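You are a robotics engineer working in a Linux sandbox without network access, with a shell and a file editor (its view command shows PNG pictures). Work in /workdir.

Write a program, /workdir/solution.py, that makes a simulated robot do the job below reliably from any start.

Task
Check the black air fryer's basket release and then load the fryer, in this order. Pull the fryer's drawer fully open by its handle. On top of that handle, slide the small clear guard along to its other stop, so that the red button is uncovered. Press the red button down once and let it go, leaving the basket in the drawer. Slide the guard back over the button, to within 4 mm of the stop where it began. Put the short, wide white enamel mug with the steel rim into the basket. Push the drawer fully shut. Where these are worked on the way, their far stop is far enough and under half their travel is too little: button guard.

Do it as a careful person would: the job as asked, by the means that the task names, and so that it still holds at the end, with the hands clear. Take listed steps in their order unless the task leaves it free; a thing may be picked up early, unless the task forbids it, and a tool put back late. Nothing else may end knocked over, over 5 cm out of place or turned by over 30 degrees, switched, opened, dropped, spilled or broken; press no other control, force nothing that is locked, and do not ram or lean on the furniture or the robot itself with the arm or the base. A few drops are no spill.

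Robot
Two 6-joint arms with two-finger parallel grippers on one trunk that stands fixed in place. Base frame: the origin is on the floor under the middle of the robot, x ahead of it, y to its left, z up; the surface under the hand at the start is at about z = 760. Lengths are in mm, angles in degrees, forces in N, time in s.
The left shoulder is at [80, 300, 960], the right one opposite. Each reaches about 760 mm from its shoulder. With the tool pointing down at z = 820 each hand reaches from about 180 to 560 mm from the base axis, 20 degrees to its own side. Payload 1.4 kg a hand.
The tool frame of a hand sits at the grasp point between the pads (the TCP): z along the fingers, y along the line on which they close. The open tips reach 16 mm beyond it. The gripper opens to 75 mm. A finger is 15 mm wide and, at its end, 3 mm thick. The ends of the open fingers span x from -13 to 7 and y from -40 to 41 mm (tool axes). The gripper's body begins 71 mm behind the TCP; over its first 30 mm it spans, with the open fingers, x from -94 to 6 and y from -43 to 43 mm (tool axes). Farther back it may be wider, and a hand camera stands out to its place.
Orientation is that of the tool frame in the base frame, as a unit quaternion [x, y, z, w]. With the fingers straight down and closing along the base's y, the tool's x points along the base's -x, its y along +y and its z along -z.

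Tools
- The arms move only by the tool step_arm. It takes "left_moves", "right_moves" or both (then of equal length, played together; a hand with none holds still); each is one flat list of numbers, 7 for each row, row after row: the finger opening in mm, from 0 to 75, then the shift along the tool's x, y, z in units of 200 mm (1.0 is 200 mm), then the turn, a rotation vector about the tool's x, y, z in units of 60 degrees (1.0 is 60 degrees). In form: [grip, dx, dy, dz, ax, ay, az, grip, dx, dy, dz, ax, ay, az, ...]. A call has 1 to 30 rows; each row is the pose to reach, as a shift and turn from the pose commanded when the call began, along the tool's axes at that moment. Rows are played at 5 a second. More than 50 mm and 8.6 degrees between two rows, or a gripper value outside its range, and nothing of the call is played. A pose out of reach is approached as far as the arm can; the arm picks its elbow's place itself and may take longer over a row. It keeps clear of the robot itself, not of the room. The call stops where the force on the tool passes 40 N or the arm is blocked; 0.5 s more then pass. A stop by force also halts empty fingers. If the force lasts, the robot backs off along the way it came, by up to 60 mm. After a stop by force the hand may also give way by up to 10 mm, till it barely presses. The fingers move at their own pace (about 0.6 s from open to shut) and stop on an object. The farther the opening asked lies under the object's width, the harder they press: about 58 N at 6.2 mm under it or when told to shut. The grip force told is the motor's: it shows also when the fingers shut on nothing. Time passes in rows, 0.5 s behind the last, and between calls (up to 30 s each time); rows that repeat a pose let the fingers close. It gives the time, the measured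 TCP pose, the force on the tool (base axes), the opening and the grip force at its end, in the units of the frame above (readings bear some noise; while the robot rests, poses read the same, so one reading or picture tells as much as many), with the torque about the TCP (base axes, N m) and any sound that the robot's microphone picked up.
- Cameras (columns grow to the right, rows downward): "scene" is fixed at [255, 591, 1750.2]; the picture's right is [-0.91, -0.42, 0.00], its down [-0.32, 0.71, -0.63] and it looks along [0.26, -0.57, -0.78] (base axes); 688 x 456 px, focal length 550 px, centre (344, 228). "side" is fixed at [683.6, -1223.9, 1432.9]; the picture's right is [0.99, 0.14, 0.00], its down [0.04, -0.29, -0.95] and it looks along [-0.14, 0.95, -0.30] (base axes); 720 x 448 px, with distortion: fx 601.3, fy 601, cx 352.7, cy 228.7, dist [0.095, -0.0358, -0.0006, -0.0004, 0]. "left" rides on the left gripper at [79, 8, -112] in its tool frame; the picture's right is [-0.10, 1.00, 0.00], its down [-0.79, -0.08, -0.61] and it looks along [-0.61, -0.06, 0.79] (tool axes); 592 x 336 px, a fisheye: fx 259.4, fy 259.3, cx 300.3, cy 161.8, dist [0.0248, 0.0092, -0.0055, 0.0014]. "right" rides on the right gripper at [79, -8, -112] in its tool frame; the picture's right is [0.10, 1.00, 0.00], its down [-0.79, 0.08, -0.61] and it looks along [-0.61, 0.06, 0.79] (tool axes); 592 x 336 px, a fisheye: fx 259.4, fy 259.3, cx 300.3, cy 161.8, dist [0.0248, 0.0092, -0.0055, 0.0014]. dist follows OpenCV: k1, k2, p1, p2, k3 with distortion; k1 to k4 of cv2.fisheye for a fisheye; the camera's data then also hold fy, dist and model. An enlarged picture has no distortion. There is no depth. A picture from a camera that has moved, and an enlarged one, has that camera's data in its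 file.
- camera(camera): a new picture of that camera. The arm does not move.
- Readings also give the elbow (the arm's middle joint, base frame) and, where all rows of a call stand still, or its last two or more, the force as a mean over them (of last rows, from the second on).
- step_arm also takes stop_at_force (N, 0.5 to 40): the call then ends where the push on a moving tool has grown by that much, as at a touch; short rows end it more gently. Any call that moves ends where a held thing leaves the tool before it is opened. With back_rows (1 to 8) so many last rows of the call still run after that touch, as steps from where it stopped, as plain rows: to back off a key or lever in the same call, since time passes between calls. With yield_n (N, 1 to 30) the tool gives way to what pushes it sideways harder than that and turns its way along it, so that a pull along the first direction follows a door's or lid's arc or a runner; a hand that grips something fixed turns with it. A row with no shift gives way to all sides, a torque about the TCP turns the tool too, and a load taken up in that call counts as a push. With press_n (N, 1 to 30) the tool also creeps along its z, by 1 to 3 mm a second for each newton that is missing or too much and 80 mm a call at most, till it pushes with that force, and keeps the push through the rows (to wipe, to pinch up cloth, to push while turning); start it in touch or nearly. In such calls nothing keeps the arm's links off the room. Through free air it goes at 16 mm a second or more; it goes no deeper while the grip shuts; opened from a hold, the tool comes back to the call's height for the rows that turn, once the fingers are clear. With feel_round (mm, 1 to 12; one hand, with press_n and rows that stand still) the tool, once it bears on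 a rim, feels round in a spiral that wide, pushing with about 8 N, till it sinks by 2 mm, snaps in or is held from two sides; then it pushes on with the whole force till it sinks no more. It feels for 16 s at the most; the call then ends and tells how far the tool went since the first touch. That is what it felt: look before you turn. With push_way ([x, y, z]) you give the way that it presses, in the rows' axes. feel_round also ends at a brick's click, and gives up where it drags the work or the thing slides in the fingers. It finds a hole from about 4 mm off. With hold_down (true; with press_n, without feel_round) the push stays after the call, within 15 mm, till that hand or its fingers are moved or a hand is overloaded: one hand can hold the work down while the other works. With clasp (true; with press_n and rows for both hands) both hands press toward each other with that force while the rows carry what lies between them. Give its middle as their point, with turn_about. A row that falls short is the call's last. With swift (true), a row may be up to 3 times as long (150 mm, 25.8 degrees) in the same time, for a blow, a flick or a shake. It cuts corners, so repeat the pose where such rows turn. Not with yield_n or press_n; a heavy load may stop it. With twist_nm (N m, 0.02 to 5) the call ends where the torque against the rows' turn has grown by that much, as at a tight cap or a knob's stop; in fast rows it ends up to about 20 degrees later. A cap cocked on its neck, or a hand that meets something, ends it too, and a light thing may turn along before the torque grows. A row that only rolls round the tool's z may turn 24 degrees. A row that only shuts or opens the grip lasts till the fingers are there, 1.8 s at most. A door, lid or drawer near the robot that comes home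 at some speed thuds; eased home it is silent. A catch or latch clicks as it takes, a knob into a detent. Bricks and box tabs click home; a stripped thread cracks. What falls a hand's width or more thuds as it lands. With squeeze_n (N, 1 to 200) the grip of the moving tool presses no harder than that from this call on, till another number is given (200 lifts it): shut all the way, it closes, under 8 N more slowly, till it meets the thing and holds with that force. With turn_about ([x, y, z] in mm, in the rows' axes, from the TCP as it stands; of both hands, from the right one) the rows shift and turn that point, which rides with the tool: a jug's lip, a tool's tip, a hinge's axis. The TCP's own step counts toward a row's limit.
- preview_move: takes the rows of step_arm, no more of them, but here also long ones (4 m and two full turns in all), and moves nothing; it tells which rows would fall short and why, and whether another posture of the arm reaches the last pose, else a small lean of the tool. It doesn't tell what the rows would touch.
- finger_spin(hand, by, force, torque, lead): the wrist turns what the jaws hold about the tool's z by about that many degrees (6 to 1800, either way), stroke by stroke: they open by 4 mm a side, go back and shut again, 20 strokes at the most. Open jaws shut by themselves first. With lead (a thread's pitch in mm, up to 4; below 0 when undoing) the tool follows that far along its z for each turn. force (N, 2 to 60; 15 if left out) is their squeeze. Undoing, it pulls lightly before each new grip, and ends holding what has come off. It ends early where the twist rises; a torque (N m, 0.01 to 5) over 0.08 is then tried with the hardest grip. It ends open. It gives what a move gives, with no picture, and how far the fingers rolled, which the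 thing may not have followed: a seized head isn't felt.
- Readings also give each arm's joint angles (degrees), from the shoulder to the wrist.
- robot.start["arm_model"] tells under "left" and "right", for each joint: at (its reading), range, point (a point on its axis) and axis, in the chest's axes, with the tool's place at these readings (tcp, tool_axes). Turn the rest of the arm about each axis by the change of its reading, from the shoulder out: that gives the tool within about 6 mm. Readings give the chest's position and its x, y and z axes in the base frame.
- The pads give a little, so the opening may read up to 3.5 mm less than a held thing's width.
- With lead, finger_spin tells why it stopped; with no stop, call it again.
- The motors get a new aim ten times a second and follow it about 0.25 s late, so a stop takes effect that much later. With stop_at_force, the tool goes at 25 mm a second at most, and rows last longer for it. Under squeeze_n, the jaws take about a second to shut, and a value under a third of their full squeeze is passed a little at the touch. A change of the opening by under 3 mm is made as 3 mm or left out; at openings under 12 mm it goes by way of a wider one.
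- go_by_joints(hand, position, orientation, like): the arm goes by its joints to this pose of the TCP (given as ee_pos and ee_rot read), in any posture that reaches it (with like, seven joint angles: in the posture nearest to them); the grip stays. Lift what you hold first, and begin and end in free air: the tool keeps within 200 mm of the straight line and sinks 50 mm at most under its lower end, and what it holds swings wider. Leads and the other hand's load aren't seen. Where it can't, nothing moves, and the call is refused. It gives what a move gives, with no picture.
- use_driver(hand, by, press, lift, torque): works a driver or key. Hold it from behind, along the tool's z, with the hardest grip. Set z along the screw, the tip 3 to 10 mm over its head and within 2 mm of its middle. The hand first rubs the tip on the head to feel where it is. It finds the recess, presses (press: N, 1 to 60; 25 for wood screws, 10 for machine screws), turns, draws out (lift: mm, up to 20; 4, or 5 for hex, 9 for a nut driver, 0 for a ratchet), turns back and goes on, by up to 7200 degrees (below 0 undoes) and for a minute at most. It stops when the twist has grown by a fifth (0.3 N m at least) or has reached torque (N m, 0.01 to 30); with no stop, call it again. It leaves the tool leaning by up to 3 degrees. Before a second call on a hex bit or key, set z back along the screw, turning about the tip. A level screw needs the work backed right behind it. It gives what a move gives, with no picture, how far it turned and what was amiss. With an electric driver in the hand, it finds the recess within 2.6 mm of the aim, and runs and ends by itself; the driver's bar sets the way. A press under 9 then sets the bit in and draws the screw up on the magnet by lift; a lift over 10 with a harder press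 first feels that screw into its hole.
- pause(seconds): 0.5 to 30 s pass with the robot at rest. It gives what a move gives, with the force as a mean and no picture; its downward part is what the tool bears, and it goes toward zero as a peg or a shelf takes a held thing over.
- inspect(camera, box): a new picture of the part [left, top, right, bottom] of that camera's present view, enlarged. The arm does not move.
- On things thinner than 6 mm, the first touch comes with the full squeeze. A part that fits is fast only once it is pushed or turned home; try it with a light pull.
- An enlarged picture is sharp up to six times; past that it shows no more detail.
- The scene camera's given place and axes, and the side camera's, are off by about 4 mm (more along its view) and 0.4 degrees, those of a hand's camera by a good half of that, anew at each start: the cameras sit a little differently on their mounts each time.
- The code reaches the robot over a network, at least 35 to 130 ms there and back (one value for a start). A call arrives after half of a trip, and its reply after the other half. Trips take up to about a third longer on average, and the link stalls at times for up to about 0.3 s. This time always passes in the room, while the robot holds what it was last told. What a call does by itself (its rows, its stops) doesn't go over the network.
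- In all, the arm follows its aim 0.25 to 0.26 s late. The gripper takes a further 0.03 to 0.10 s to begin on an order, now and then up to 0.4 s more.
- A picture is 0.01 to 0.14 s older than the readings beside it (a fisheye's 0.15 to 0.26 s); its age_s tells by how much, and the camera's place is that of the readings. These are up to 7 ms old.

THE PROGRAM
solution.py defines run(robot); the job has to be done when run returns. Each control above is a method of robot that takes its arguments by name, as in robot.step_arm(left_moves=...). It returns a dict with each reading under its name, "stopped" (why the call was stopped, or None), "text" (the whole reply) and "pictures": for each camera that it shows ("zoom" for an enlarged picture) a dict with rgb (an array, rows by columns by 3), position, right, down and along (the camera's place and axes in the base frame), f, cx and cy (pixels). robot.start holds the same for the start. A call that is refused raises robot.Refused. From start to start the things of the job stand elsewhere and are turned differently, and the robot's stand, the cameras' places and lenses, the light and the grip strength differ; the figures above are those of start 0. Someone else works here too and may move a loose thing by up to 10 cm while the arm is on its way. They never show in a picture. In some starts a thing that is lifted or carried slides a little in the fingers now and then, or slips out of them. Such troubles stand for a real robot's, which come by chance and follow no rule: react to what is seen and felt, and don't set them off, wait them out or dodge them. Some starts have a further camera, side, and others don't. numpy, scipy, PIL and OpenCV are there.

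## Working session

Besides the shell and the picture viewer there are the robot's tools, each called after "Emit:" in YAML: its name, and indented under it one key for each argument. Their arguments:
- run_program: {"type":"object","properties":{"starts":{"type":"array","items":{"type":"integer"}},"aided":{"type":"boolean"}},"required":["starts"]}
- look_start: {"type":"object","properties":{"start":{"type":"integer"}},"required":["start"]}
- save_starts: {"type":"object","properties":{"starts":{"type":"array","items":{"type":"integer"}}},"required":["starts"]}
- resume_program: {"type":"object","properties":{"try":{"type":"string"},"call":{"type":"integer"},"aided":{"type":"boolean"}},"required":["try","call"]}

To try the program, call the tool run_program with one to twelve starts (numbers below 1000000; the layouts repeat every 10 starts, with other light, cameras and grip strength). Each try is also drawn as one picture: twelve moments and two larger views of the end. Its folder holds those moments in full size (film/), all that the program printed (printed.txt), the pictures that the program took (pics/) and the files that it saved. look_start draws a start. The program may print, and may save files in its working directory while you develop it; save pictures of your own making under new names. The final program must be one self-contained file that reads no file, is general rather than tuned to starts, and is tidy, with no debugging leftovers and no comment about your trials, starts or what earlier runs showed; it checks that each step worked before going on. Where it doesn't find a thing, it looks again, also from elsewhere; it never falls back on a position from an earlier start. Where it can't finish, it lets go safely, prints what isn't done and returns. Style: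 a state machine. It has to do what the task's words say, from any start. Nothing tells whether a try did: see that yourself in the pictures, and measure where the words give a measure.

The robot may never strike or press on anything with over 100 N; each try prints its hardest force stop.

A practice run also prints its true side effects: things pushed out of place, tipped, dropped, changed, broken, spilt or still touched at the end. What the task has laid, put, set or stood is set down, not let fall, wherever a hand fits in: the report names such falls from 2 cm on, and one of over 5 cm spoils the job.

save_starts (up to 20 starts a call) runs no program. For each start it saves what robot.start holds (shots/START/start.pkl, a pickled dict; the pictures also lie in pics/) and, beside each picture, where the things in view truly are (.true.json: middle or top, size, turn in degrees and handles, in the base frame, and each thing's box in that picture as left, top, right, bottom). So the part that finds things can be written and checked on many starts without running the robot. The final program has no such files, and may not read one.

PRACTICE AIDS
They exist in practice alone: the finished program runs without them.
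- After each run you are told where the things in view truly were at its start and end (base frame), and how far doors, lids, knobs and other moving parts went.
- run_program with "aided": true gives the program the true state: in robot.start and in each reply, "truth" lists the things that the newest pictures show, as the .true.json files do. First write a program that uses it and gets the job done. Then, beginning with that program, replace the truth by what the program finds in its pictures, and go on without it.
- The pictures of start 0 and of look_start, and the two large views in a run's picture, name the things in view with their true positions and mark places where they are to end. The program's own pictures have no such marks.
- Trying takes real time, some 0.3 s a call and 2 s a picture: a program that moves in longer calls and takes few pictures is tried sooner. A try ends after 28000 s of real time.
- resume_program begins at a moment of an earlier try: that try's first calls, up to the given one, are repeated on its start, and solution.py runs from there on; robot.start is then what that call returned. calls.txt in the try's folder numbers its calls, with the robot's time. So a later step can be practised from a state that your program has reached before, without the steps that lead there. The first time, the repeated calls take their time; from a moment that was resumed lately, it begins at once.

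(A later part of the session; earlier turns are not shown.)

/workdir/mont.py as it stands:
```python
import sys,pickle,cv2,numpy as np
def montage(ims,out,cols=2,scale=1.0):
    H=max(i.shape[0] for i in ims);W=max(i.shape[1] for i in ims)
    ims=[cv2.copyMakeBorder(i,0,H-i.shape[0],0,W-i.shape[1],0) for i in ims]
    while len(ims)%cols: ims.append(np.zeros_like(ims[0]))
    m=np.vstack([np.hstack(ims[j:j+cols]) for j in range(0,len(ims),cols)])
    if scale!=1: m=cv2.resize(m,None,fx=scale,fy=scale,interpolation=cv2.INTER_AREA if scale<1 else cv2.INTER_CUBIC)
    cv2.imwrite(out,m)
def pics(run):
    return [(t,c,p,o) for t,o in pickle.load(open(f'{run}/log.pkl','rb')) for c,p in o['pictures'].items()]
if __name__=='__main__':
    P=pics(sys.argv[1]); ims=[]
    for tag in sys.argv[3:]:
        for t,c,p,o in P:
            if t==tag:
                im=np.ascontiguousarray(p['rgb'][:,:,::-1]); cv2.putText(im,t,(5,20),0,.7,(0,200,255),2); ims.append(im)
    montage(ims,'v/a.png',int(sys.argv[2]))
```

Emit:
run_program:
  starts: [271828,314159,161803,141421,577215,693147,230252,173206,866024,707100]

```text
start 271828: the program ran to its end; ended at 327 s after 270 calls; force stops 0; side effects: none; picture: runs/028_start271828/film.png
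truly, at the start (base frame, mm): air fryer drawer middle [646.0, 165.0, 864.0], slid to 0.0 (shut 0.0, open 235.0); button guard middle [578.0, 118.0, 956.0], slid to 0.0 (shut 0.0, open 22.0); basket release button middle [579.0, 119.0, 950.0], slid to -0.0 (shut 0.0, open 5.0); enamel mug middle [243.0, -164.0, 799.0], turned 146.0 degrees; butcher paper sheet middle [540.0, -366.0, 760.0], its own corners [[522.0, -217.0, 760.0], [420.0, -456.0, 761.0], [559.0, -515.0, 761.0], [660.0, -276.0, 760.0]], 100% lying open; tape dispenser middle [584.0, 438.0, 801.0], turned 43.0 degrees; tape drum middle [597.0, 450.0, 825.0], turned to -0.0 degrees (shut 0.0, open 360.0); narrow heat tape roll middle [595.0, 453.0, 824.0], turned 43.0 degrees; tumbler lid middle [542.0, -62.0, 768.0], turned -70.0 degrees; seam tape middle [675.0, -185.0, 806.0], turned -55.0 degrees; air fryer timer dial middle [633.0, 156.0, 1045.0], turned to 0.0 degrees (shut 0.0, open 300.0); fryer basket middle [710.0, 210.0, 866.0], turned -145.0 degrees; steel tumbler middle [689.0, -131.0, 802.0], turned -63.0 degrees; air fryer middle [713.0, 212.0, 912.0], turned -145.0 degrees; tumbler transfer paper middle [695.0, -133.0, 806.0], its own corners [[634.0, -183.0, 838.0], [650.0, -201.0, 806.0], [781.0, -128.0, 812.0], [763.0, -106.0, 839.0]], 30% lying open; green silicone wrap hook bar middle [725.0, -266.0, 764.0], turned 95.0 degrees
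truly, at the end (base frame, mm): air fryer drawer middle [646.0, 166.0, 864.0], slid to 0.0 (shut 0.0, open 235.0); button guard middle [578.0, 118.0, 956.0], slid to 0.0 (shut 0.0, open 22.0); basket release button middle [579.0, 119.0, 950.0], slid to -0.0 (shut 0.0, open 5.0); enamel mug middle [687.0, 219.0, 847.0], turned 164.0 degrees; air fryer basket top [710.0, 210.0, 807.0], turned -145.0 degrees; tape drum middle [597.0, 450.0, 825.0], turned to -0.0 degrees (shut 0.0, open 360.0); narrow heat tape roll middle [595.0, 453.0, 824.0], turned 43.0 degrees; air fryer timer dial middle [633.0, 156.0, 1045.0], turned to 0.0 degrees (shut 0.0, open 300.0); basket catch middle [619.0, 147.0, 941.0], slid to -0.0 (shut 0.0, open 12.0); tape dispenser middle [584.0, 438.0, 801.0], turned 43.0 degrees; air fryer temperature dial middle [677.0, 185.0, 1066.0], turned to 0.0 degrees (shut 0.0, open 240.0); oven glove middle [292.0, 621.0, 774.0], turned -86.0 degrees; butcher paper sheet middle [540.0, -366.0, 760.0], its own corners [[522.0, -217.0, 760.0], [420.0, -456.0, 761.0], [559.0, -515.0, 761.0], [660.0, -276.0, 760.0]], 100% lying open; air fryer middle [713.0, 212.0, 912.0], turned -145.0 degrees; trivet middle [580.0, -620.0, 769.0], turned -85.0 degrees; fryer basket middle [710.0, 210.0, 866.0], turned -145.0 degrees
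truly, parts that move: air fryer drawer slides from 0 (shut) to 235 (open) mm: 0 at the start, 0 to 235 on the way, 0 at the end; button guard slides from 0 (shut) to 22 (open) mm: 0 at the start, 0 to 22 on the way, 0 at the end; basket release button slides from 0 (shut) to 5 (open) mm: -0 at the start, -0 to 5 on the way, -0 at the end; tape drum turns from 0 (shut) to 360 (open) degrees: -0 at the start, -0 to -0 on the way, -0 at the end; air fryer timer dial turns from 0 (shut) to 300 (open) degrees: 0 at the start, 0 to 0 on the way, 0 at the end; air fryer temperature dial turns from 0 (shut) to 240 (open) degrees: 0 at the start, 0 to 0 on the way, 0 at the end; green silicone wrap hasp turns from 0 (shut) to -80 (open) degrees: 128 at the start, 128 to 128 on the way, 128 at the end; basket catch slides from 0 (shut) to 12 (open) mm: -0 at the start, -0 to 12.5 on the way, -0 at the end

start 314159: the program ran to its end; ended at 331 s after 285 calls; force stops 0; side effects: none; picture: runs/028_start314159/film.png
truly, at the start (base frame, mm): air fryer drawer middle [696.0, 215.0, 864.0], slid to 0.0 (shut 0.0, open 235.0); button guard middle [628.0, 168.0, 956.0], slid to 0.0 (shut 0.0, open 22.0); basket release button middle [629.0, 169.0, 950.0], slid to -0.0 (shut 0.0, open 5.0); enamel mug middle [392.0, -163.0, 799.0], turned -159.0 degrees; butcher paper sheet middle [590.0, -316.0, 760.0], its own corners [[572.0, -167.0, 760.0], [470.0, -406.0, 761.0], [609.0, -465.0, 761.0], [710.0, -226.0, 760.0]], 100% lying open; tape dispenser middle [634.0, 488.0, 801.0], turned 43.0 degrees; tape drum middle [647.0, 500.0, 825.0], turned to -0.0 degrees (shut 0.0, open 360.0); narrow heat tape roll middle [645.0, 503.0, 824.0], turned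 43.0 degrees; air fryer timer dial middle [683.0, 206.0, 1045.0], turned to 0.0 degrees (shut 0.0, open 300.0); tumbler lid middle [592.0, -12.0, 768.0], turned -70.0 degrees; trivet middle [630.0, -570.0, 769.0], turned -85.0 degrees; seam tape middle [725.0, -135.0, 806.0], turned -55.0 degrees; air fryer middle [763.0, 262.0, 912.0], turned -145.0 degrees; air fryer temperature dial middle [727.0, 235.0, 1066.0], turned to 0.0 degrees (shut 0.0, open 240.0); oven glove middle [342.0, 671.0, 774.0], turned -86.0 degrees; steel tumbler middle [739.0, -81.0, 802.0], turned -63.0 degrees
truly, at the end (base frame, mm): air fryer drawer middle [696.0, 215.0, 864.0], slid to 0.0 (shut 0.0, open 235.0); button guard middle [628.0, 168.0, 956.0], slid to 0.0 (shut 0.0, open 22.0); basket release button middle [629.0, 168.0, 950.0], slid to -0.0 (shut 0.0, open 5.0); enamel mug middle [742.0, 253.0, 847.0], turned -149.0 degrees; air fryer basket top [760.0, 260.0, 807.0], turned -145.0 degrees; air fryer timer dial middle [683.0, 206.0, 1045.0], turned to 0.0 degrees (shut 0.0, open 300.0); basket catch middle [669.0, 197.0, 941.0], slid to -0.0 (shut 0.0, open 12.0); air fryer temperature dial middle [727.0, 235.0, 1066.0], turned to 0.0 degrees (shut 0.0, open 240.0); tape drum middle [647.0, 500.0, 825.0], turned to -0.0 degrees (shut 0.0, open 360.0); narrow heat tape roll middle [645.0, 503.0, 824.0], turned 43.0 degrees; tape dispenser middle [634.0, 488.0, 801.0], turned 43.0 degrees; oven glove middle [342.0, 671.0, 774.0], turned -86.0 degrees
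truly, parts that move: air fryer drawer slides from 0 (shut) to 235 (open) mm: 0 at the start, 0 to 235 on the way, 0 at the end; button guard slides from 0 (shut) to 22 (open) mm: 0 at the start, 0 to 22 on the way, 0 at the end; basket release button slides from 0 (shut) to 5 (open) mm: -0 at the start, -0 to 5 on the way, -0 at the end; tape drum turns from 0 (shut) to 360 (open) degrees: -0 at the start, -0 to -0 on the way, -0 at the end; air fryer timer dial turns from 0 (shut) to 300 (open) degrees: 0 at the start, 0 to 0 on the way, 0 at the end; air fryer temperature dial turns from 0 (shut) to 240 (open) degrees: 0 at the start, 0 to 0 on the way, 0 at the end; green silicone wrap hasp turns from 0 (shut) to -80 (open) degrees: 128 at the start, 128 to 128 on the way, 128 at the end; basket catch slides from 0 (shut) to 12 (open) mm: -0 at the start, -0 to 12.5 on the way, -0 at the end

start 161803: the program ran to its end; ended at 307 s after 270 calls; force stops 0; side effects: none; picture: runs/028_start161803/film.png
truly, at the start (base frame, mm): air fryer drawer middle [646.0, 165.0, 864.0], slid to 0.0 (shut 0.0, open 235.0); button guard middle [578.0, 118.0, 956.0], slid to 0.0 (shut 0.0, open 22.0); basket release button middle [579.0, 119.0, 950.0], slid to -0.0 (shut 0.0, open 5.0); enamel mug middle [331.0, -221.0, 799.0], turned 35.0 degrees; butcher paper sheet middle [540.0, -366.0, 760.0], its own corners [[522.0, -217.0, 760.0], [420.0, -456.0, 761.0], [559.0, -515.0, 761.0], [660.0, -276.0, 760.0]], 100% lying open; tape dispenser middle [584.0, 438.0, 801.0], turned 43.0 degrees; tape drum middle [597.0, 450.0, 825.0], turned to -0.0 degrees (shut 0.0, open 360.0); narrow heat tape roll middle [595.0, 453.0, 824.0], turned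 43.0 degrees; tumbler lid middle [542.0, -62.0, 768.0], turned -70.0 degrees; air fryer timer dial middle [633.0, 156.0, 1045.0], turned to 0.0 degrees (shut 0.0, open 300.0); fryer basket middle [710.0, 210.0, 866.0], turned -145.0 degrees; steel tumbler middle [689.0, -131.0, 802.0], turned -63.0 degrees; air fryer middle [713.0, 212.0, 912.0], turned -145.0 degrees; tumbler transfer paper middle [695.0, -133.0, 806.0], its own corners [[634.0, -183.0, 838.0], [650.0, -201.0, 806.0], [781.0, -128.0, 812.0], [763.0, -106.0, 839.0]], 30% lying open; green silicone wrap hook bar middle [725.0, -266.0, 764.0], turned 95.0 degrees; air fryer temperature dial middle [677.0, 185.0, 1066.0], turned to 0.0 degrees (shut 0.0, open 240.0)
truly, at the end (base frame, mm): air fryer drawer middle [646.0, 165.0, 864.0], slid to 0.0 (shut 0.0, open 235.0); button guard middle [578.0, 117.0, 956.0], slid to 0.0 (shut 0.0, open 22.0); basket release button middle [579.0, 118.0, 950.0], slid to -0.0 (shut 0.0, open 5.0); enamel mug middle [697.0, 212.0, 847.0], turned -14.0 degrees; air fryer basket top [710.0, 210.0, 807.0], turned -145.0 degrees; air fryer timer dial middle [633.0, 156.0, 1045.0], turned to 0.0 degrees (shut 0.0, open 300.0); tape drum middle [597.0, 450.0, 825.0], turned to -0.0 degrees (shut 0.0, open 360.0); narrow heat tape roll middle [595.0, 453.0, 824.0], turned 43.0 degrees; basket catch middle [619.0, 147.0, 941.0], slid to -0.0 (shut 0.0, open 12.0); tape dispenser middle [584.0, 438.0, 801.0], turned 43.0 degrees; air fryer temperature dial middle [677.0, 185.0, 1066.0], turned to 0.0 degrees (shut 0.0, open 240.0); oven glove middle [292.0, 621.0, 774.0], turned -86.0 degrees; butcher paper sheet middle [540.0, -366.0, 760.0], its own corners [[522.0,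 -217.0, 760.0], [420.0, -456.0, 761.0], [559.0, -515.0, 761.0], [660.0, -276.0, 760.0]], 100% lying open; air fryer middle [712.0, 212.0, 912.0], turned -145.0 degrees; trivet middle [580.0, -620.0, 769.0], turned -85.0 degrees; fryer basket middle [710.0, 210.0, 866.0], turned -145.0 degrees
truly, parts that move: air fryer drawer slides from 0 (shut) to 235 (open) mm: 0 at the start, 0 to 235 on the way, 0 at the end; button guard slides from 0 (shut) to 22 (open) mm: 0 at the start, 0 to 22 on the way, 0 at the end; basket release button slides from 0 (shut) to 5 (open) mm: -0 at the start, -0 to 5 on the way, -0 at the end; tape drum turns from 0 (shut) to 360 (open) degrees: -0 at the start, -0 to -0 on the way, -0 at the end; air fryer timer dial turns from 0 (shut) to 300 (open) degrees: 0 at the start, 0 to 0 on the way, 0 at the end; air fryer temperature dial turns from 0 (shut) to 240 (open) degrees: 0 at the start, 0 to 0 on the way, 0 at the end; green silicone wrap hasp turns from 0 (shut) to -80 (open) degrees: 128 at the start, 128 to 128 on the way, 128 at the end; basket catch slides from 0 (shut) to 12 (open) mm: -0 at the start, -0 to 12.5 on the way, -0 at the end

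start 141421: the program ran to its end; ended at 366 s after 314 calls; force stops 0; side effects: none; picture: runs/028_start141421/film.png
truly, at the start (base frame, mm): air fryer drawer middle [696.0, 165.0, 864.0], slid to 0.0 (shut 0.0, open 235.0); button guard middle [628.0, 118.0, 956.0], slid to 0.0 (shut 0.0, open 22.0); basket release button middle [629.0, 119.0, 950.0], slid to -0.0 (shut 0.0, open 5.0); enamel mug middle [459.0, -97.0, 799.0], turned 42.0 degrees; butcher paper sheet middle [590.0, -366.0, 760.0], its own corners [[572.0, -217.0, 760.0], [470.0, -456.0, 761.0], [609.0, -515.0, 761.0], [710.0, -276.0, 760.0]], 100% lying open; tape dispenser middle [634.0, 438.0, 801.0], turned 43.0 degrees; narrow heat tape roll middle [645.0, 453.0, 824.0], turned 43.0 degrees; tape drum middle [647.0, 450.0, 825.0], turned to -0.0 degrees (shut 0.0, open 360.0); tumbler lid middle [592.0, -62.0, 768.0], turned -70.0 degrees; oven glove middle [342.0, 621.0, 774.0], turned -86.0 degrees; seam tape middle [725.0, -185.0, 806.0], turned -55.0 degrees; air fryer timer dial middle [683.0, 156.0, 1045.0], turned to 0.0 degrees (shut 0.0, open 300.0); steel tumbler middle [739.0, -131.0, 802.0], turned -63.0 degrees; fryer basket middle [760.0, 210.0, 866.0], turned -145.0 degrees; air fryer middle [763.0, 212.0, 912.0], turned -145.0 degrees; tumbler transfer paper middle [745.0, -133.0, 806.0], its own corners [[684.0, -183.0, 838.0], [700.0, -201.0, 806.0], [831.0, -128.0, 812.0], [813.0, -106.0, 839.0]], 30% lying open
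truly, at the end (base frame, mm): air fryer drawer middle [696.0, 165.0, 864.0], slid to 0.0 (shut 0.0, open 235.0); button guard middle [628.0, 118.0, 956.0], slid to 0.0 (shut 0.0, open 22.0); basket release button middle [629.0, 118.0, 950.0], slid to -0.0 (shut 0.0, open 5.0); enamel mug middle [770.0, 223.0, 847.0], turned 55.0 degrees; air fryer basket top [758.0, 208.0, 807.0], turned -147.0 degrees; oven glove middle [342.0, 621.0, 774.0], turned -86.0 degrees; narrow heat tape roll middle [645.0, 453.0, 824.0], turned 43.0 degrees; tape drum middle [647.0, 450.0, 825.0], turned to -0.0 degrees (shut 0.0, open 360.0); air fryer timer dial middle [683.0, 156.0, 1045.0], turned to 0.0 degrees (shut 0.0, open 300.0); tape dispenser middle [634.0, 438.0, 801.0], turned 43.0 degrees; basket catch middle [670.0, 147.0, 941.0], slid to -0.0 (shut 0.0, open 12.0); air fryer temperature dial middle [727.0, 185.0, 1066.0], turned to 0.0 degrees (shut 0.0, open 240.0)
truly, parts that move: air fryer drawer slides from 0 (shut) to 235 (open) mm: 0 at the start, 0 to 235 on the way, 0 at the end; button guard slides from 0 (shut) to 22 (open) mm: 0 at the start, 0 to 22 on the way, 0 at the end; basket release button slides from 0 (shut) to 5 (open) mm: -0 at the start, -0 to 5 on the way, -0 at the end; tape drum turns from 0 (shut) to 360 (open) degrees: -0 at the start, -0 to -0 on the way, -0 at the end; air fryer timer dial turns from 0 (shut) to 300 (open) degrees: 0 at the start, 0 to 0 on the way, 0 at the end; air fryer temperature dial turns from 0 (shut) to 240 (open) degrees: 0 at the start, 0 to 0 on the way, 0 at the end; green silicone wrap hasp turns from 0 (shut) to -80 (open) degrees: 128 at the start, 128 to 128 on the way, 128 at the end; basket catch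 slides from 0 (shut) to 12 (open) mm: -0 at the start, -0 to 12.5 on the way, -0 at the end

start 577215: the program ran to its end; ended at 374 s after 317 calls; force stops 0; side effects: none; picture: runs/028_start577215/film.png
truly, at the start (base frame, mm): air fryer drawer middle [646.0, 115.0, 864.0], slid to 0.0 (shut 0.0, open 235.0); button guard middle [578.0, 68.0, 956.0], slid to 0.0 (shut 0.0, open 22.0); basket release button middle [579.0, 69.0, 950.0], slid to -0.0 (shut 0.0, open 5.0); enamel mug middle [380.0, -175.0, 799.0], turned 117.0 degrees; butcher paper sheet middle [540.0, -416.0, 760.0], its own corners [[522.0, -267.0, 760.0], [420.0, -506.0, 761.0], [559.0, -565.0, 761.0], [660.0, -326.0, 760.0]], 100% lying open; tape dispenser middle [584.0, 388.0, 801.0], turned 43.0 degrees; narrow heat tape roll middle [595.0, 403.0, 824.0], turned 43.0 degrees; tape drum middle [597.0, 400.0, 825.0], turned to -0.0 degrees (shut 0.0, open 360.0); tumbler lid middle [542.0, -112.0, 768.0], turned -70.0 degrees; seam tape middle [675.0, -235.0, 806.0], turned -55.0 degrees; steel tumbler middle [689.0, -181.0, 802.0], turned -63.0 degrees; oven glove middle [292.0, 571.0, 774.0], turned -86.0 degrees; tumbler transfer paper middle [695.0, -183.0, 806.0], its own corners [[634.0, -233.0, 838.0], [650.0, -251.0, 806.0], [781.0, -178.0, 812.0], [763.0, -156.0, 839.0]], 30% lying open; air fryer timer dial middle [633.0, 106.0, 1045.0], turned to 0.0 degrees (shut 0.0, open 300.0); fryer basket middle [710.0, 160.0, 866.0], turned -145.0 degrees; green silicone wrap hook bar middle [725.0, -316.0, 764.0], turned 95.0 degrees
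truly, at the end (base frame, mm): air fryer drawer middle [646.0, 116.0, 864.0], slid to 0.0 (shut 0.0, open 235.0); button guard middle [578.0, 68.0, 956.0], slid to 0.0 (shut 0.0, open 22.0); basket release button middle [579.0, 69.0, 950.0], slid to -0.0 (shut 0.0, open 5.0); enamel mug middle [700.0, 182.0, 847.0], turned 169.0 degrees; air fryer basket top [710.0, 160.0, 807.0], turned -145.0 degrees; narrow heat tape roll middle [595.0, 403.0, 824.0], turned 43.0 degrees; tape drum middle [597.0, 400.0, 825.0], turned to -0.0 degrees (shut 0.0, open 360.0); oven glove middle [292.0, 571.0, 774.0], turned -86.0 degrees; tape dispenser middle [584.0, 388.0, 801.0], turned 43.0 degrees; air fryer timer dial middle [633.0, 106.0, 1045.0], turned to 0.0 degrees (shut 0.0, open 300.0); basket catch middle [620.0, 97.0, 941.0], slid to -0.0 (shut 0.0, open 12.0); butcher paper sheet middle [540.0, -416.0, 760.0], its own corners [[522.0, -267.0, 760.0], [420.0, -506.0, 761.0], [559.0, -565.0, 761.0], [660.0, -326.0, 760.0]], 100% lying open; air fryer temperature dial middle [677.0, 135.0, 1066.0], turned to 0.0 degrees (shut 0.0, open 240.0); air fryer middle [713.0, 162.0, 912.0], turned -145.0 degrees
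truly, parts that move: air fryer drawer slides from 0 (shut) to 235 (open) mm: 0 at the start, 0 to 235 on the way, 0 at the end; button guard slides from 0 (shut) to 22 (open) mm: 0 at the start, 0 to 22 on the way, 0 at the end; basket release button slides from 0 (shut) to 5 (open) mm: -0 at the start, -0 to 5 on the way, -0 at the end; tape drum turns from 0 (shut) to 360 (open) degrees: -0 at the start, -0 to -0 on the way, -0 at the end; air fryer timer dial turns from 0 (shut) to 300 (open) degrees: 0 at the start, 0 to 0 on the way, 0 at the end; air fryer temperature dial turns from 0 (shut) to 240 (open) degrees: 0 at the start, 0 to 0 on the way, 0 at the end; green silicone wrap hasp turns from 0 (shut) to -80 (open) degrees: 128 at the start, 128 to 128 on the way, 128 at the end; basket catch slides from 0 (shut) to 12 (open) mm: -0 at the start, -0 to 12.5 on the way, -0 at the end

start 693147: the program ran to its end; ended at 374 s after 331 calls; force stops 0; side effects: none; picture: runs/028_start693147/film.png
truly, at the start (base frame, mm): air fryer drawer middle [696.0, 165.0, 864.0], slid to 0.0 (shut 0.0, open 235.0); button guard middle [628.0, 118.0, 956.0], slid to 0.0 (shut 0.0, open 22.0); basket release button middle [629.0, 119.0, 950.0], slid to -0.0 (shut 0.0, open 5.0); enamel mug middle [409.0, -181.0, 799.0], turned -108.0 degrees; butcher paper sheet middle [590.0, -366.0, 760.0], its own corners [[572.0, -217.0, 760.0], [470.0, -456.0, 761.0], [609.0, -515.0, 761.0], [710.0, -276.0, 760.0]], 100% lying open; tape dispenser middle [634.0, 438.0, 801.0], turned 43.0 degrees; narrow heat tape roll middle [645.0, 453.0, 824.0], turned 43.0 degrees; tape drum middle [647.0, 450.0, 825.0], turned to -0.0 degrees (shut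 0.0, open 360.0); tumbler lid middle [592.0, -62.0, 768.0], turned -70.0 degrees; oven glove middle [342.0, 621.0, 774.0], turned -86.0 degrees; air fryer timer dial middle [683.0, 156.0, 1045.0], turned to 0.0 degrees (shut 0.0, open 300.0); fryer basket middle [760.0, 210.0, 866.0], turned -145.0 degrees; steel tumbler middle [739.0, -131.0, 802.0], turned -63.0 degrees; air fryer middle [763.0, 212.0, 912.0], turned -145.0 degrees; air fryer temperature dial middle [727.0, 185.0, 1066.0], turned to 0.0 degrees (shut 0.0, open 240.0); tumbler transfer paper middle [745.0, -133.0, 806.0], its own corners [[684.0, -183.0, 838.0], [700.0, -201.0, 806.0], [831.0, -128.0, 812.0], [813.0, -106.0, 839.0]], 30% lying open
truly, at the end (base frame, mm): air fryer drawer middle [696.0, 165.0, 864.0], slid to 0.0 (shut 0.0, open 235.0); button guard middle [628.0, 118.0, 956.0], slid to 0.0 (shut 0.0, open 22.0); basket release button middle [629.0, 119.0, 950.0], slid to -0.0 (shut 0.0, open 5.0); enamel mug middle [771.0, 229.0, 847.0], turned -60.0 degrees; air fryer basket top [760.0, 210.0, 807.0], turned -145.0 degrees; oven glove middle [342.0, 621.0, 774.0], turned -86.0 degrees; narrow heat tape roll middle [645.0, 453.0, 824.0], turned 43.0 degrees; tape drum middle [647.0, 450.0, 825.0], turned to -0.0 degrees (shut 0.0, open 360.0); air fryer timer dial middle [683.0, 156.0, 1045.0], turned to 0.0 degrees (shut 0.0, open 300.0); basket catch middle [670.0, 147.0, 941.0], slid to -0.0 (shut 0.0, open 12.0); tape dispenser middle [634.0, 438.0, 801.0], turned 43.0 degrees; air fryer temperature dial middle [727.0, 185.0, 1066.0], turned to 0.0 degrees (shut 0.0, open 240.0)
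truly, parts that move: air fryer drawer slides from 0 (shut) to 235 (open) mm: 0 at the start, 0 to 235 on the way, 0 at the end; button guard slides from 0 (shut) to 22 (open) mm: 0 at the start, 0 to 22 on the way, 0 at the end; basket release button slides from 0 (shut) to 5 (open) mm: -0 at the start, -0 to 5 on the way, -0 at the end; tape drum turns from 0 (shut) to 360 (open) degrees: -0 at the start, -0 to -0 on the way, -0 at the end; air fryer timer dial turns from 0 (shut) to 300 (open) degrees: 0 at the start, 0 to 0 on the way, 0 at the end; air fryer temperature dial turns from 0 (shut) to 240 (open) degrees: 0 at the start, 0 to 0 on the way, 0 at the end; green silicone wrap hasp turns from 0 (shut) to -80 (open) degrees: 128 at the start, 128 to 128 on the way, 128 at the end; basket catch slides from 0 (shut) to 12 (open) mm: -0 at the start, -0 to 12.5 on the way, -0 at the end

start 230252: the program ran to its end; ended at 348 s after 303 calls; force stops 0; side effects: none; picture: runs/028_start230252/film.png
truly, at the start (base frame, mm): air fryer drawer middle [696.0, 215.0, 864.0], slid to 0.0 (shut 0.0, open 235.0); button guard middle [628.0, 168.0, 956.0], slid to 0.0 (shut 0.0, open 22.0); basket release button middle [629.0, 169.0, 950.0], slid to -0.0 (shut 0.0, open 5.0); enamel mug middle [281.0, -230.0, 799.0], turned -98.0 degrees; butcher paper sheet middle [590.0, -316.0, 760.0], its own corners [[572.0, -167.0, 760.0], [470.0, -406.0, 761.0], [609.0, -465.0, 761.0], [710.0, -226.0, 760.0]], 100% lying open; tape dispenser middle [634.0, 488.0, 801.0], turned 43.0 degrees; tape drum middle [647.0, 500.0, 825.0], turned to -0.0 degrees (shut 0.0, open 360.0); narrow heat tape roll middle [645.0, 503.0, 824.0], turned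 43.0 degrees; air fryer timer dial middle [683.0, 206.0, 1045.0], turned to 0.0 degrees (shut 0.0, open 300.0); tumbler lid middle [592.0, -12.0, 768.0], turned -70.0 degrees; trivet middle [630.0, -570.0, 769.0], turned -85.0 degrees; seam tape middle [725.0, -135.0, 806.0], turned -55.0 degrees; air fryer middle [763.0, 262.0, 912.0], turned -145.0 degrees; air fryer temperature dial middle [727.0, 235.0, 1066.0], turned to 0.0 degrees (shut 0.0, open 240.0); oven glove middle [342.0, 671.0, 774.0], turned -86.0 degrees; steel tumbler middle [739.0, -81.0, 802.0], turned -63.0 degrees
truly, at the end (base frame, mm): air fryer drawer middle [696.0, 215.0, 864.0], slid to 0.0 (shut 0.0, open 235.0); button guard middle [628.0, 168.0, 956.0], slid to 0.0 (shut 0.0, open 22.0); basket release button middle [629.0, 168.0, 950.0], slid to -0.0 (shut 0.0, open 5.0); enamel mug middle [728.0, 256.0, 847.0], turned -81.0 degrees; air fryer basket top [760.0, 260.0, 807.0], turned -145.0 degrees; air fryer timer dial middle [683.0, 206.0, 1045.0], turned to 0.0 degrees (shut 0.0, open 300.0); basket catch middle [670.0, 197.0, 941.0], slid to -0.0 (shut 0.0, open 12.0); air fryer temperature dial middle [727.0, 235.0, 1066.0], turned to 0.0 degrees (shut 0.0, open 240.0); tape drum middle [647.0, 500.0, 825.0], turned to -0.0 degrees (shut 0.0, open 360.0); narrow heat tape roll middle [645.0, 503.0, 824.0], turned 43.0 degrees; tape dispenser middle [634.0, 488.0, 801.0], turned 43.0 degrees; oven glove middle [342.0, 671.0, 774.0], turned -86.0 degrees
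truly, parts that move: air fryer drawer slides from 0 (shut) to 235 (open) mm: 0 at the start, 0 to 235 on the way, 0 at the end; button guard slides from 0 (shut) to 22 (open) mm: 0 at the start, 0 to 22 on the way, 0 at the end; basket release button slides from 0 (shut) to 5 (open) mm: -0 at the start, -0 to 5 on the way, -0 at the end; tape drum turns from 0 (shut) to 360 (open) degrees: -0 at the start, -0 to -0 on the way, -0 at the end; air fryer timer dial turns from 0 (shut) to 300 (open) degrees: 0 at the start, 0 to 0 on the way, 0 at the end; air fryer temperature dial turns from 0 (shut) to 240 (open) degrees: 0 at the start, 0 to 0 on the way, 0 at the end; green silicone wrap hasp turns from 0 (shut) to -80 (open) degrees: 128 at the start, 128 to 128 on the way, 128 at the end; basket catch slides from 0 (shut) to 12 (open) mm: -0 at the start, -0 to 12.5 on the way, -0 at the end

start 173206: the program ran to its end; ended at 361 s after 321 calls; force stops 0; side effects: none; picture: runs/028_start173206/film.png
truly, at the start (base frame, mm): air fryer drawer middle [646.0, 165.0, 864.0], slid to 0.0 (shut 0.0, open 235.0); button guard middle [578.0, 118.0, 956.0], slid to 0.0 (shut 0.0, open 22.0); basket release button middle [579.0, 119.0, 950.0], slid to -0.0 (shut 0.0, open 5.0); enamel mug middle [343.0, -131.0, 799.0], turned 21.0 degrees; butcher paper sheet middle [540.0, -366.0, 760.0], its own corners [[522.0, -217.0, 760.0], [420.0, -456.0, 761.0], [559.0, -515.0, 761.0], [660.0, -276.0, 760.0]], 100% lying open; tape dispenser middle [584.0, 438.0, 801.0], turned 43.0 degrees; tape drum middle [597.0, 450.0, 825.0], turned to -0.0 degrees (shut 0.0, open 360.0); narrow heat tape roll middle [595.0, 453.0, 824.0], turned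 43.0 degrees; tumbler lid middle [542.0, -62.0, 768.0], turned -70.0 degrees; seam tape middle [675.0, -185.0, 806.0], turned -55.0 degrees; air fryer timer dial middle [633.0, 156.0, 1045.0], turned to 0.0 degrees (shut 0.0, open 300.0); fryer basket middle [710.0, 210.0, 866.0], turned -145.0 degrees; steel tumbler middle [689.0, -131.0, 802.0], turned -63.0 degrees; air fryer middle [713.0, 212.0, 912.0], turned -145.0 degrees; tumbler transfer paper middle [695.0, -133.0, 806.0], its own corners [[634.0, -183.0, 838.0], [650.0, -201.0, 806.0], [781.0, -128.0, 812.0], [763.0, -106.0, 839.0]], 30% lying open; green silicone wrap hook bar middle [725.0, -266.0, 764.0], turned 95.0 degrees
truly, at the end (base frame, mm): air fryer drawer middle [646.0, 165.0, 864.0], slid to 0.0 (shut 0.0, open 235.0); button guard middle [578.0, 118.0, 956.0], slid to 0.0 (shut 0.0, open 22.0); basket release button middle [579.0, 119.0, 950.0], slid to -0.0 (shut 0.0, open 5.0); enamel mug middle [723.0, 233.0, 847.0], turned 21.0 degrees; air fryer basket top [710.0, 210.0, 807.0], turned -145.0 degrees; air fryer timer dial middle [633.0, 156.0, 1045.0], turned to 0.0 degrees (shut 0.0, open 300.0); tape drum middle [597.0, 450.0, 825.0], turned to -0.0 degrees (shut 0.0, open 360.0); narrow heat tape roll middle [595.0, 453.0, 824.0], turned 43.0 degrees; basket catch middle [619.0, 147.0, 941.0], slid to -0.0 (shut 0.0, open 12.0); tape dispenser middle [584.0, 438.0, 801.0], turned 43.0 degrees; air fryer temperature dial middle [677.0, 185.0, 1066.0], turned to 0.0 degrees (shut 0.0, open 240.0); oven glove middle [292.0, 621.0, 774.0], turned -86.0 degrees; butcher paper sheet middle [540.0, -366.0, 760.0], its own corners [[522.0, -217.0, 760.0], [420.0, -456.0, 761.0], [559.0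, -515.0, 761.0], [660.0, -276.0, 760.0]], 100% lying open; air fryer middle [712.0, 212.0, 912.0], turned -145.0 degrees; trivet middle [580.0, -620.0, 769.0], turned -85.0 degrees; fryer basket middle [710.0, 210.0, 866.0], turned -145.0 degrees
truly, parts that move: air fryer drawer slides from 0 (shut) to 235 (open) mm: 0 at the start, 0 to 235 on the way, 0 at the end; button guard slides from 0 (shut) to 22 (open) mm: 0 at the start, 0 to 22 on the way, 0 at the end; basket release button slides from 0 (shut) to 5 (open) mm: -0 at the start, -0 to 5 on the way, -0 at the end; tape drum turns from 0 (shut) to 360 (open) degrees: -0 at the start, -0 to -0 on the way, -0 at the end; air fryer timer dial turns from 0 (shut) to 300 (open) degrees: 0 at the start, 0 to 0 on the way, 0 at the end; air fryer temperature dial turns from 0 (shut) to 240 (open) degrees: 0 at the start, 0 to 0 on the way, 0 at the end; green silicone wrap hasp turns from 0 (shut) to -80 (open) degrees: 128 at the start, 128 to 128 on the way, 128 at the end; basket catch slides from 0 (shut) to 12 (open) mm: -0 at the start, -0 to 12.5 on the way, -0 at the end

start 866024: the program ran to its end; ended at 382 s after 323 calls; force stops 0; side effects: none; picture: runs/028_start866024/film.png
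truly, at the start (base frame, mm): air fryer drawer middle [646.0, 165.0, 864.0], slid to 0.0 (shut 0.0, open 235.0); button guard middle [578.0, 118.0, 956.0], slid to 0.0 (shut 0.0, open 22.0); basket release button middle [579.0, 119.0, 950.0], slid to -0.0 (shut 0.0, open 5.0); enamel mug middle [354.0, -318.0, 799.0], turned 98.0 degrees; butcher paper sheet middle [540.0, -366.0, 760.0], its own corners [[522.0, -217.0, 760.0], [420.0, -456.0, 761.0], [559.0, -515.0, 761.0], [660.0, -276.0, 760.0]], 100% lying open; tape dispenser middle [584.0, 438.0, 801.0], turned 43.0 degrees; tape drum middle [597.0, 450.0, 825.0], turned to -0.0 degrees (shut 0.0, open 360.0); narrow heat tape roll middle [595.0, 453.0, 824.0], turned 43.0 degrees; tumbler lid middle [542.0, -62.0, 768.0], turned -70.0 degrees; seam tape middle [675.0, -185.0, 806.0], turned -55.0 degrees; air fryer timer dial middle [633.0, 156.0, 1045.0], turned to 0.0 degrees (shut 0.0, open 300.0); fryer basket middle [710.0, 210.0, 866.0], turned -145.0 degrees; steel tumbler middle [689.0, -131.0, 802.0], turned -63.0 degrees; air fryer middle [713.0, 212.0, 912.0], turned -145.0 degrees; tumbler transfer paper middle [695.0, -133.0, 806.0], its own corners [[634.0, -183.0, 838.0], [650.0, -201.0, 806.0], [781.0, -128.0, 812.0], [763.0, -106.0, 839.0]], 30% lying open; green silicone wrap hook bar middle [725.0, -266.0, 764.0], turned 95.0 degrees
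truly, at the end (base frame, mm): air fryer drawer middle [646.0, 165.0, 864.0], slid to 0.0 (shut 0.0, open 235.0); button guard middle [578.0, 118.0, 956.0], slid to 0.0 (shut 0.0, open 22.0); basket release button middle [579.0, 118.0, 950.0], slid to -0.0 (shut 0.0, open 5.0); enamel mug middle [683.0, 223.0, 847.0], turned 90.0 degrees; air fryer basket top [710.0, 210.0, 807.0], turned -145.0 degrees; air fryer timer dial middle [633.0, 156.0, 1045.0], turned to 0.0 degrees (shut 0.0, open 300.0); tape drum middle [597.0, 450.0, 825.0], turned to -0.0 degrees (shut 0.0, open 360.0); narrow heat tape roll middle [595.0, 453.0, 824.0], turned 43.0 degrees; basket catch middle [620.0, 147.0, 941.0], slid to -0.0 (shut 0.0, open 12.0); tape dispenser middle [584.0, 438.0, 801.0], turned 43.0 degrees; air fryer temperature dial middle [677.0, 185.0, 1066.0], turned to 0.0 degrees (shut 0.0, open 240.0); oven glove middle [292.0, 621.0, 774.0], turned -86.0 degrees; butcher paper sheet middle [540.0, -366.0, 760.0], its own corners [[522.0, -217.0, 760.0], [420.0, -456.0, 761.0], [559.0, -515.0, 761.0], [660.0, -276.0, 760.0]], 100% lying open; air fryer middle [712.0, 212.0, 912.0], turned -145.0 degrees; trivet middle [580.0, -620.0, 769.0], turned -85.0 degrees; fryer basket middle [710.0, 210.0, 866.0], turned -145.0 degrees
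truly, parts that move: air fryer drawer slides from 0 (shut) to 235 (open) mm: 0 at the start, 0 to 235 on the way, 0 at the end; button guard slides from 0 (shut) to 22 (open) mm: 0 at the start, 0 to 22 on the way, 0 at the end; basket release button slides from 0 (shut) to 5 (open) mm: -0 at the start, -0 to 5 on the way, -0 at the end; tape drum turns from 0 (shut) to 360 (open) degrees: -0 at the start, -0 to -0 on the way, -0 at the end; air fryer timer dial turns from 0 (shut) to 300 (open) degrees: 0 at the start, 0 to 0 on the way, 0 at the end; air fryer temperature dial turns from 0 (shut) to 240 (open) degrees: 0 at the start, 0 to 0 on the way, 0 at the end; green silicone wrap hasp turns from 0 (shut) to -80 (open) degrees: 128 at the start, 128 to 128 on the way, 128 at the end; basket catch slides from 0 (shut) to 12 (open) mm: -0 at the start, -0 to 12.5 on the way, -0 at the end

start 707100: the program ran to its end; ended at 330 s after 281 calls; force stops 0; side effects: none; picture: runs/028_start707100/film.png
truly, at the start (base frame, mm): air fryer drawer middle [696.0, 115.0, 864.0], slid to 0.0 (shut 0.0, open 235.0); button guard middle [628.0, 68.0, 956.0], slid to 0.0 (shut 0.0, open 22.0); basket release button middle [629.0, 69.0, 950.0], slid to -0.0 (shut 0.0, open 5.0); enamel mug middle [286.0, -230.0, 799.0], turned -27.0 degrees; butcher paper sheet middle [590.0, -416.0, 760.0], its own corners [[572.0, -267.0, 760.0], [470.0, -506.0, 761.0], [609.0, -565.0, 761.0], [710.0, -326.0, 760.0]], 100% lying open; tape dispenser middle [634.0, 388.0, 801.0], turned 43.0 degrees; narrow heat tape roll middle [645.0, 403.0, 824.0], turned 43.0 degrees; tape drum middle [647.0, 400.0, 825.0], turned to -0.0 degrees (shut 0.0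, open 360.0); tumbler lid middle [592.0, -112.0, 768.0], turned -70.0 degrees; oven glove middle [342.0, 571.0, 774.0], turned -86.0 degrees; seam tape middle [725.0, -235.0, 806.0], turned -55.0 degrees; steel tumbler middle [739.0, -181.0, 802.0], turned -63.0 degrees; tumbler transfer paper middle [745.0, -183.0, 806.0], its own corners [[684.0, -233.0, 838.0], [700.0, -251.0, 806.0], [831.0, -178.0, 812.0], [813.0, -156.0, 839.0]], 30% lying open; air fryer timer dial middle [683.0, 106.0, 1045.0], turned to 0.0 degrees (shut 0.0, open 300.0); fryer basket middle [760.0, 160.0, 866.0], turned -145.0 degrees; green silicone wrap hook bar middle [775.0, -316.0, 764.0], turned 95.0 degrees
truly, at the end (base frame, mm): air fryer drawer middle [696.0, 115.0, 864.0], slid to 0.0 (shut 0.0, open 235.0); button guard middle [628.0, 68.0, 956.0], slid to 0.0 (shut 0.0, open 22.0); basket release button middle [629.0, 69.0, 950.0], slid to -0.0 (shut 0.0, open 5.0); enamel mug middle [749.0, 155.0, 847.0], turned -16.0 degrees; air fryer basket top [760.0, 160.0, 807.0], turned -145.0 degrees; oven glove middle [342.0, 571.0, 774.0], turned -86.0 degrees; narrow heat tape roll middle [645.0, 403.0, 824.0], turned 43.0 degrees; tape drum middle [647.0, 400.0, 825.0], turned to -0.0 degrees (shut 0.0, open 360.0); tape dispenser middle [634.0, 388.0, 801.0], turned 43.0 degrees; air fryer timer dial middle [683.0, 106.0, 1045.0], turned to 0.0 degrees (shut 0.0, open 300.0); basket catch middle [670.0, 97.0, 941.0], slid to -0.0 (shut 0.0, open 12.0); butcher paper sheet middle [590.0, -416.0, 760.0], its own corners [[572.0, -267.0, 760.0], [470.0, -506.0, 761.0], [609.0, -565.0, 761.0], [710.0, -326.0, 760.0]], 100% lying open; air fryer temperature dial middle [727.0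, 135.0, 1066.0], turned to 0.0 degrees (shut 0.0, open 240.0)
truly, parts that move: air fryer drawer slides from 0 (shut) to 235 (open) mm: 0 at the start, 0 to 235 on the way, 0 at the end; button guard slides from 0 (shut) to 22 (open) mm: 0 at the start, 0 to 22 on the way, 0 at the end; basket release button slides from 0 (shut) to 5 (open) mm: -0 at the start, -0 to 5 on the way, -0 at the end; tape drum turns from 0 (shut) to 360 (open) degrees: -0 at the start, -0 to -0 on the way, -0 at the end; air fryer timer dial turns from 0 (shut) to 300 (open) degrees: 0 at the start, 0 to 0 on the way, 0 at the end; air fryer temperature dial turns from 0 (shut) to 240 (open) degrees: 0 at the start, 0 to 0 on the way, 0 at the end; green silicone wrap hasp turns from 0 (shut) to -80 (open) degrees: 128 at the start, 128 to 128 on the way, 128 at the end; basket catch slides from 0 (shut) to 12 (open) mm: -0 at the start, -0 to 12.5 on the way, -0 at the end
```

```bash
cd /workdir; cmp solution.py v/final_b.py && cmp solution.py runs/028_start141421/solution.py && echo same; for d in runs/028_*; do echo "== $d: $(cat $d/printed.txt | head -5)"; done; head -5 runs/028_start141421/calls.txt | cut -c1-250; grep -ci 'thud' runs/028_*/calls.txt
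```

```text
same
== runs/028_start141421: 
== runs/028_start161803: 
== runs/028_start173206: 
== runs/028_start230252: 
== runs/028_start271828: 
== runs/028_start314159: 
== runs/028_start577215: 
== runs/028_start693147: 
== runs/028_start707100: 
== runs/028_start866024: 
1 0.1 s inspect
2 1.9 s step_arm
3 2.0 s inspect
4 4.1 s step_arm
5 7.3 s step_arm
runs/028_start141421/calls.txt:0
runs/028_start161803/calls.txt:0
runs/028_start173206/calls.txt:0
runs/028_start230252/calls.txt:0
runs/028_start271828/calls.txt:0
runs/028_start314159/calls.txt:0
runs/028_start577215/calls.txt:0
runs/028_start693147/calls.txt:0
runs/028_start707100/calls.txt:0
runs/028_start866024/calls.txt:0
```

View /workdir/runs/028_start141421/film.png

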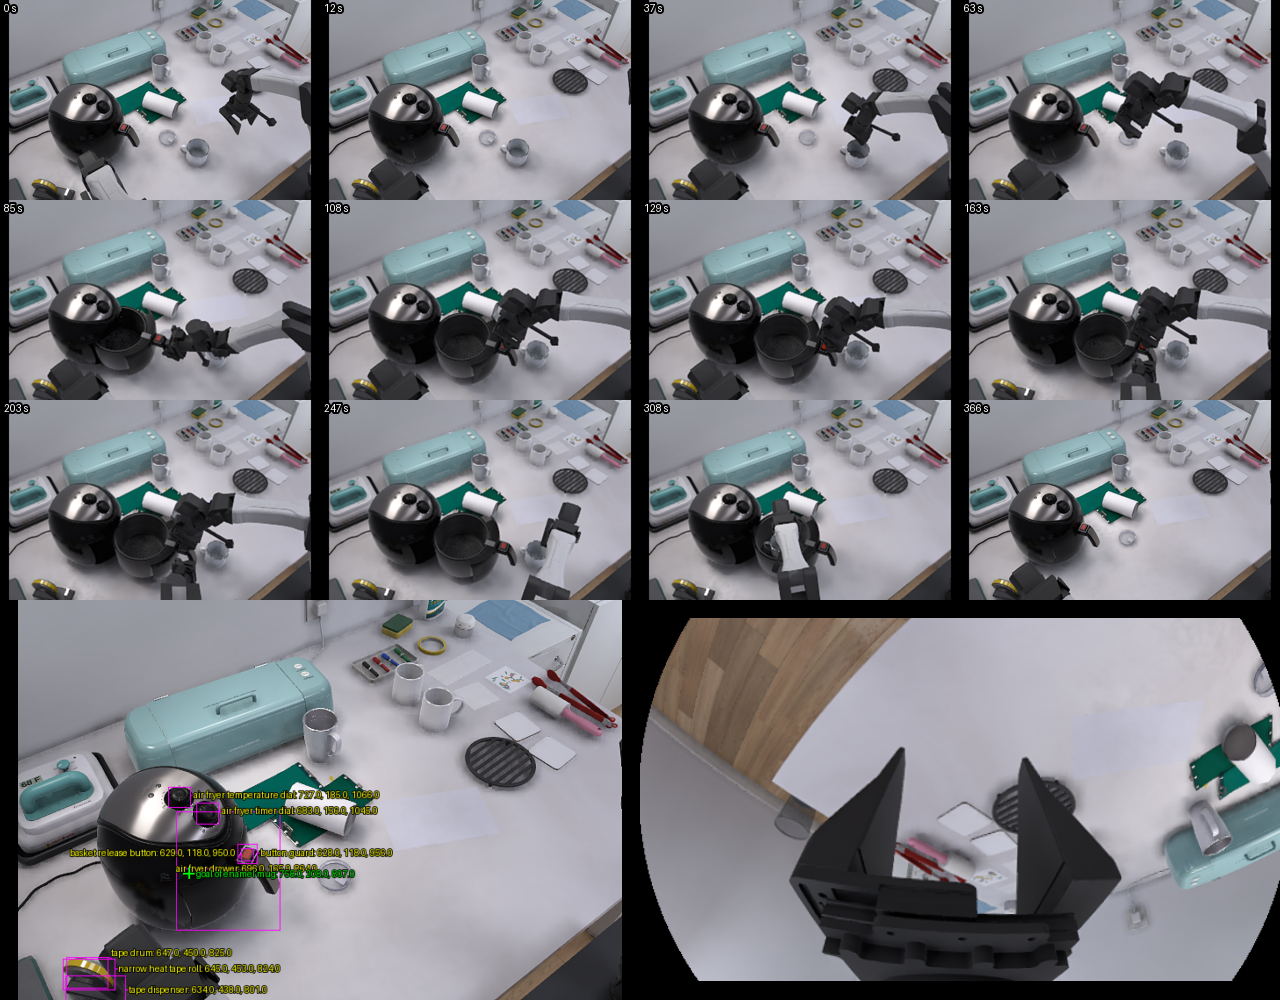

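```bash
cd /workdir && ls runs/028_start141421/pics/*.png | tail -12; python3 - <<'E'
import glob,cv2,numpy as np
from mont import montage
fs=sorted(glob.glob('runs/028_start141421/pics/*.png'))[-8:-2]
ims=[]
for f in fs:
    im=cv2.imread(f); im=(255*(im/255.)**0.7).astype(np.uint8); cv2.putText(im,f.split('/')[-1],(5,20),0,.6,(0,200,255),2); ims.append(im)
montage(ims,'v/a.png',3,0.75)
ims=[]
for d in sorted(glob.glob('runs/028_*')):
    f=sorted(glob.glob(d+'/pics/*_left.png'))[-1]; im=cv2.imread(f)[:200,120:480].copy(); im=(255*(im/255.)**0.7).astype(np.uint8); cv2.putText(im,d[14:],(5,20),0,.6,(0,200,255),2); ims.append(im)
montage(ims,'v/b.png',4,0.9)
E
```

```text
runs/028_start141421/pics/252_zoom.png
runs/028_start141421/pics/257_zoom.png
runs/028_start141421/pics/258_zoom.png
runs/028_start141421/pics/265_zoom.png
runs/028_start141421/pics/270_zoom.png
runs/028_start141421/pics/272_zoom.png
runs/028_start141421/pics/275_zoom.png
runs/028_start141421/pics/276_zoom.png
runs/028_start141421/pics/304_zoom.png
runs/028_start141421/pics/315_left.png
runs/028_start141421/pics/322_zoom.png
runs/028_start141421/pics/323_zoom.png
```

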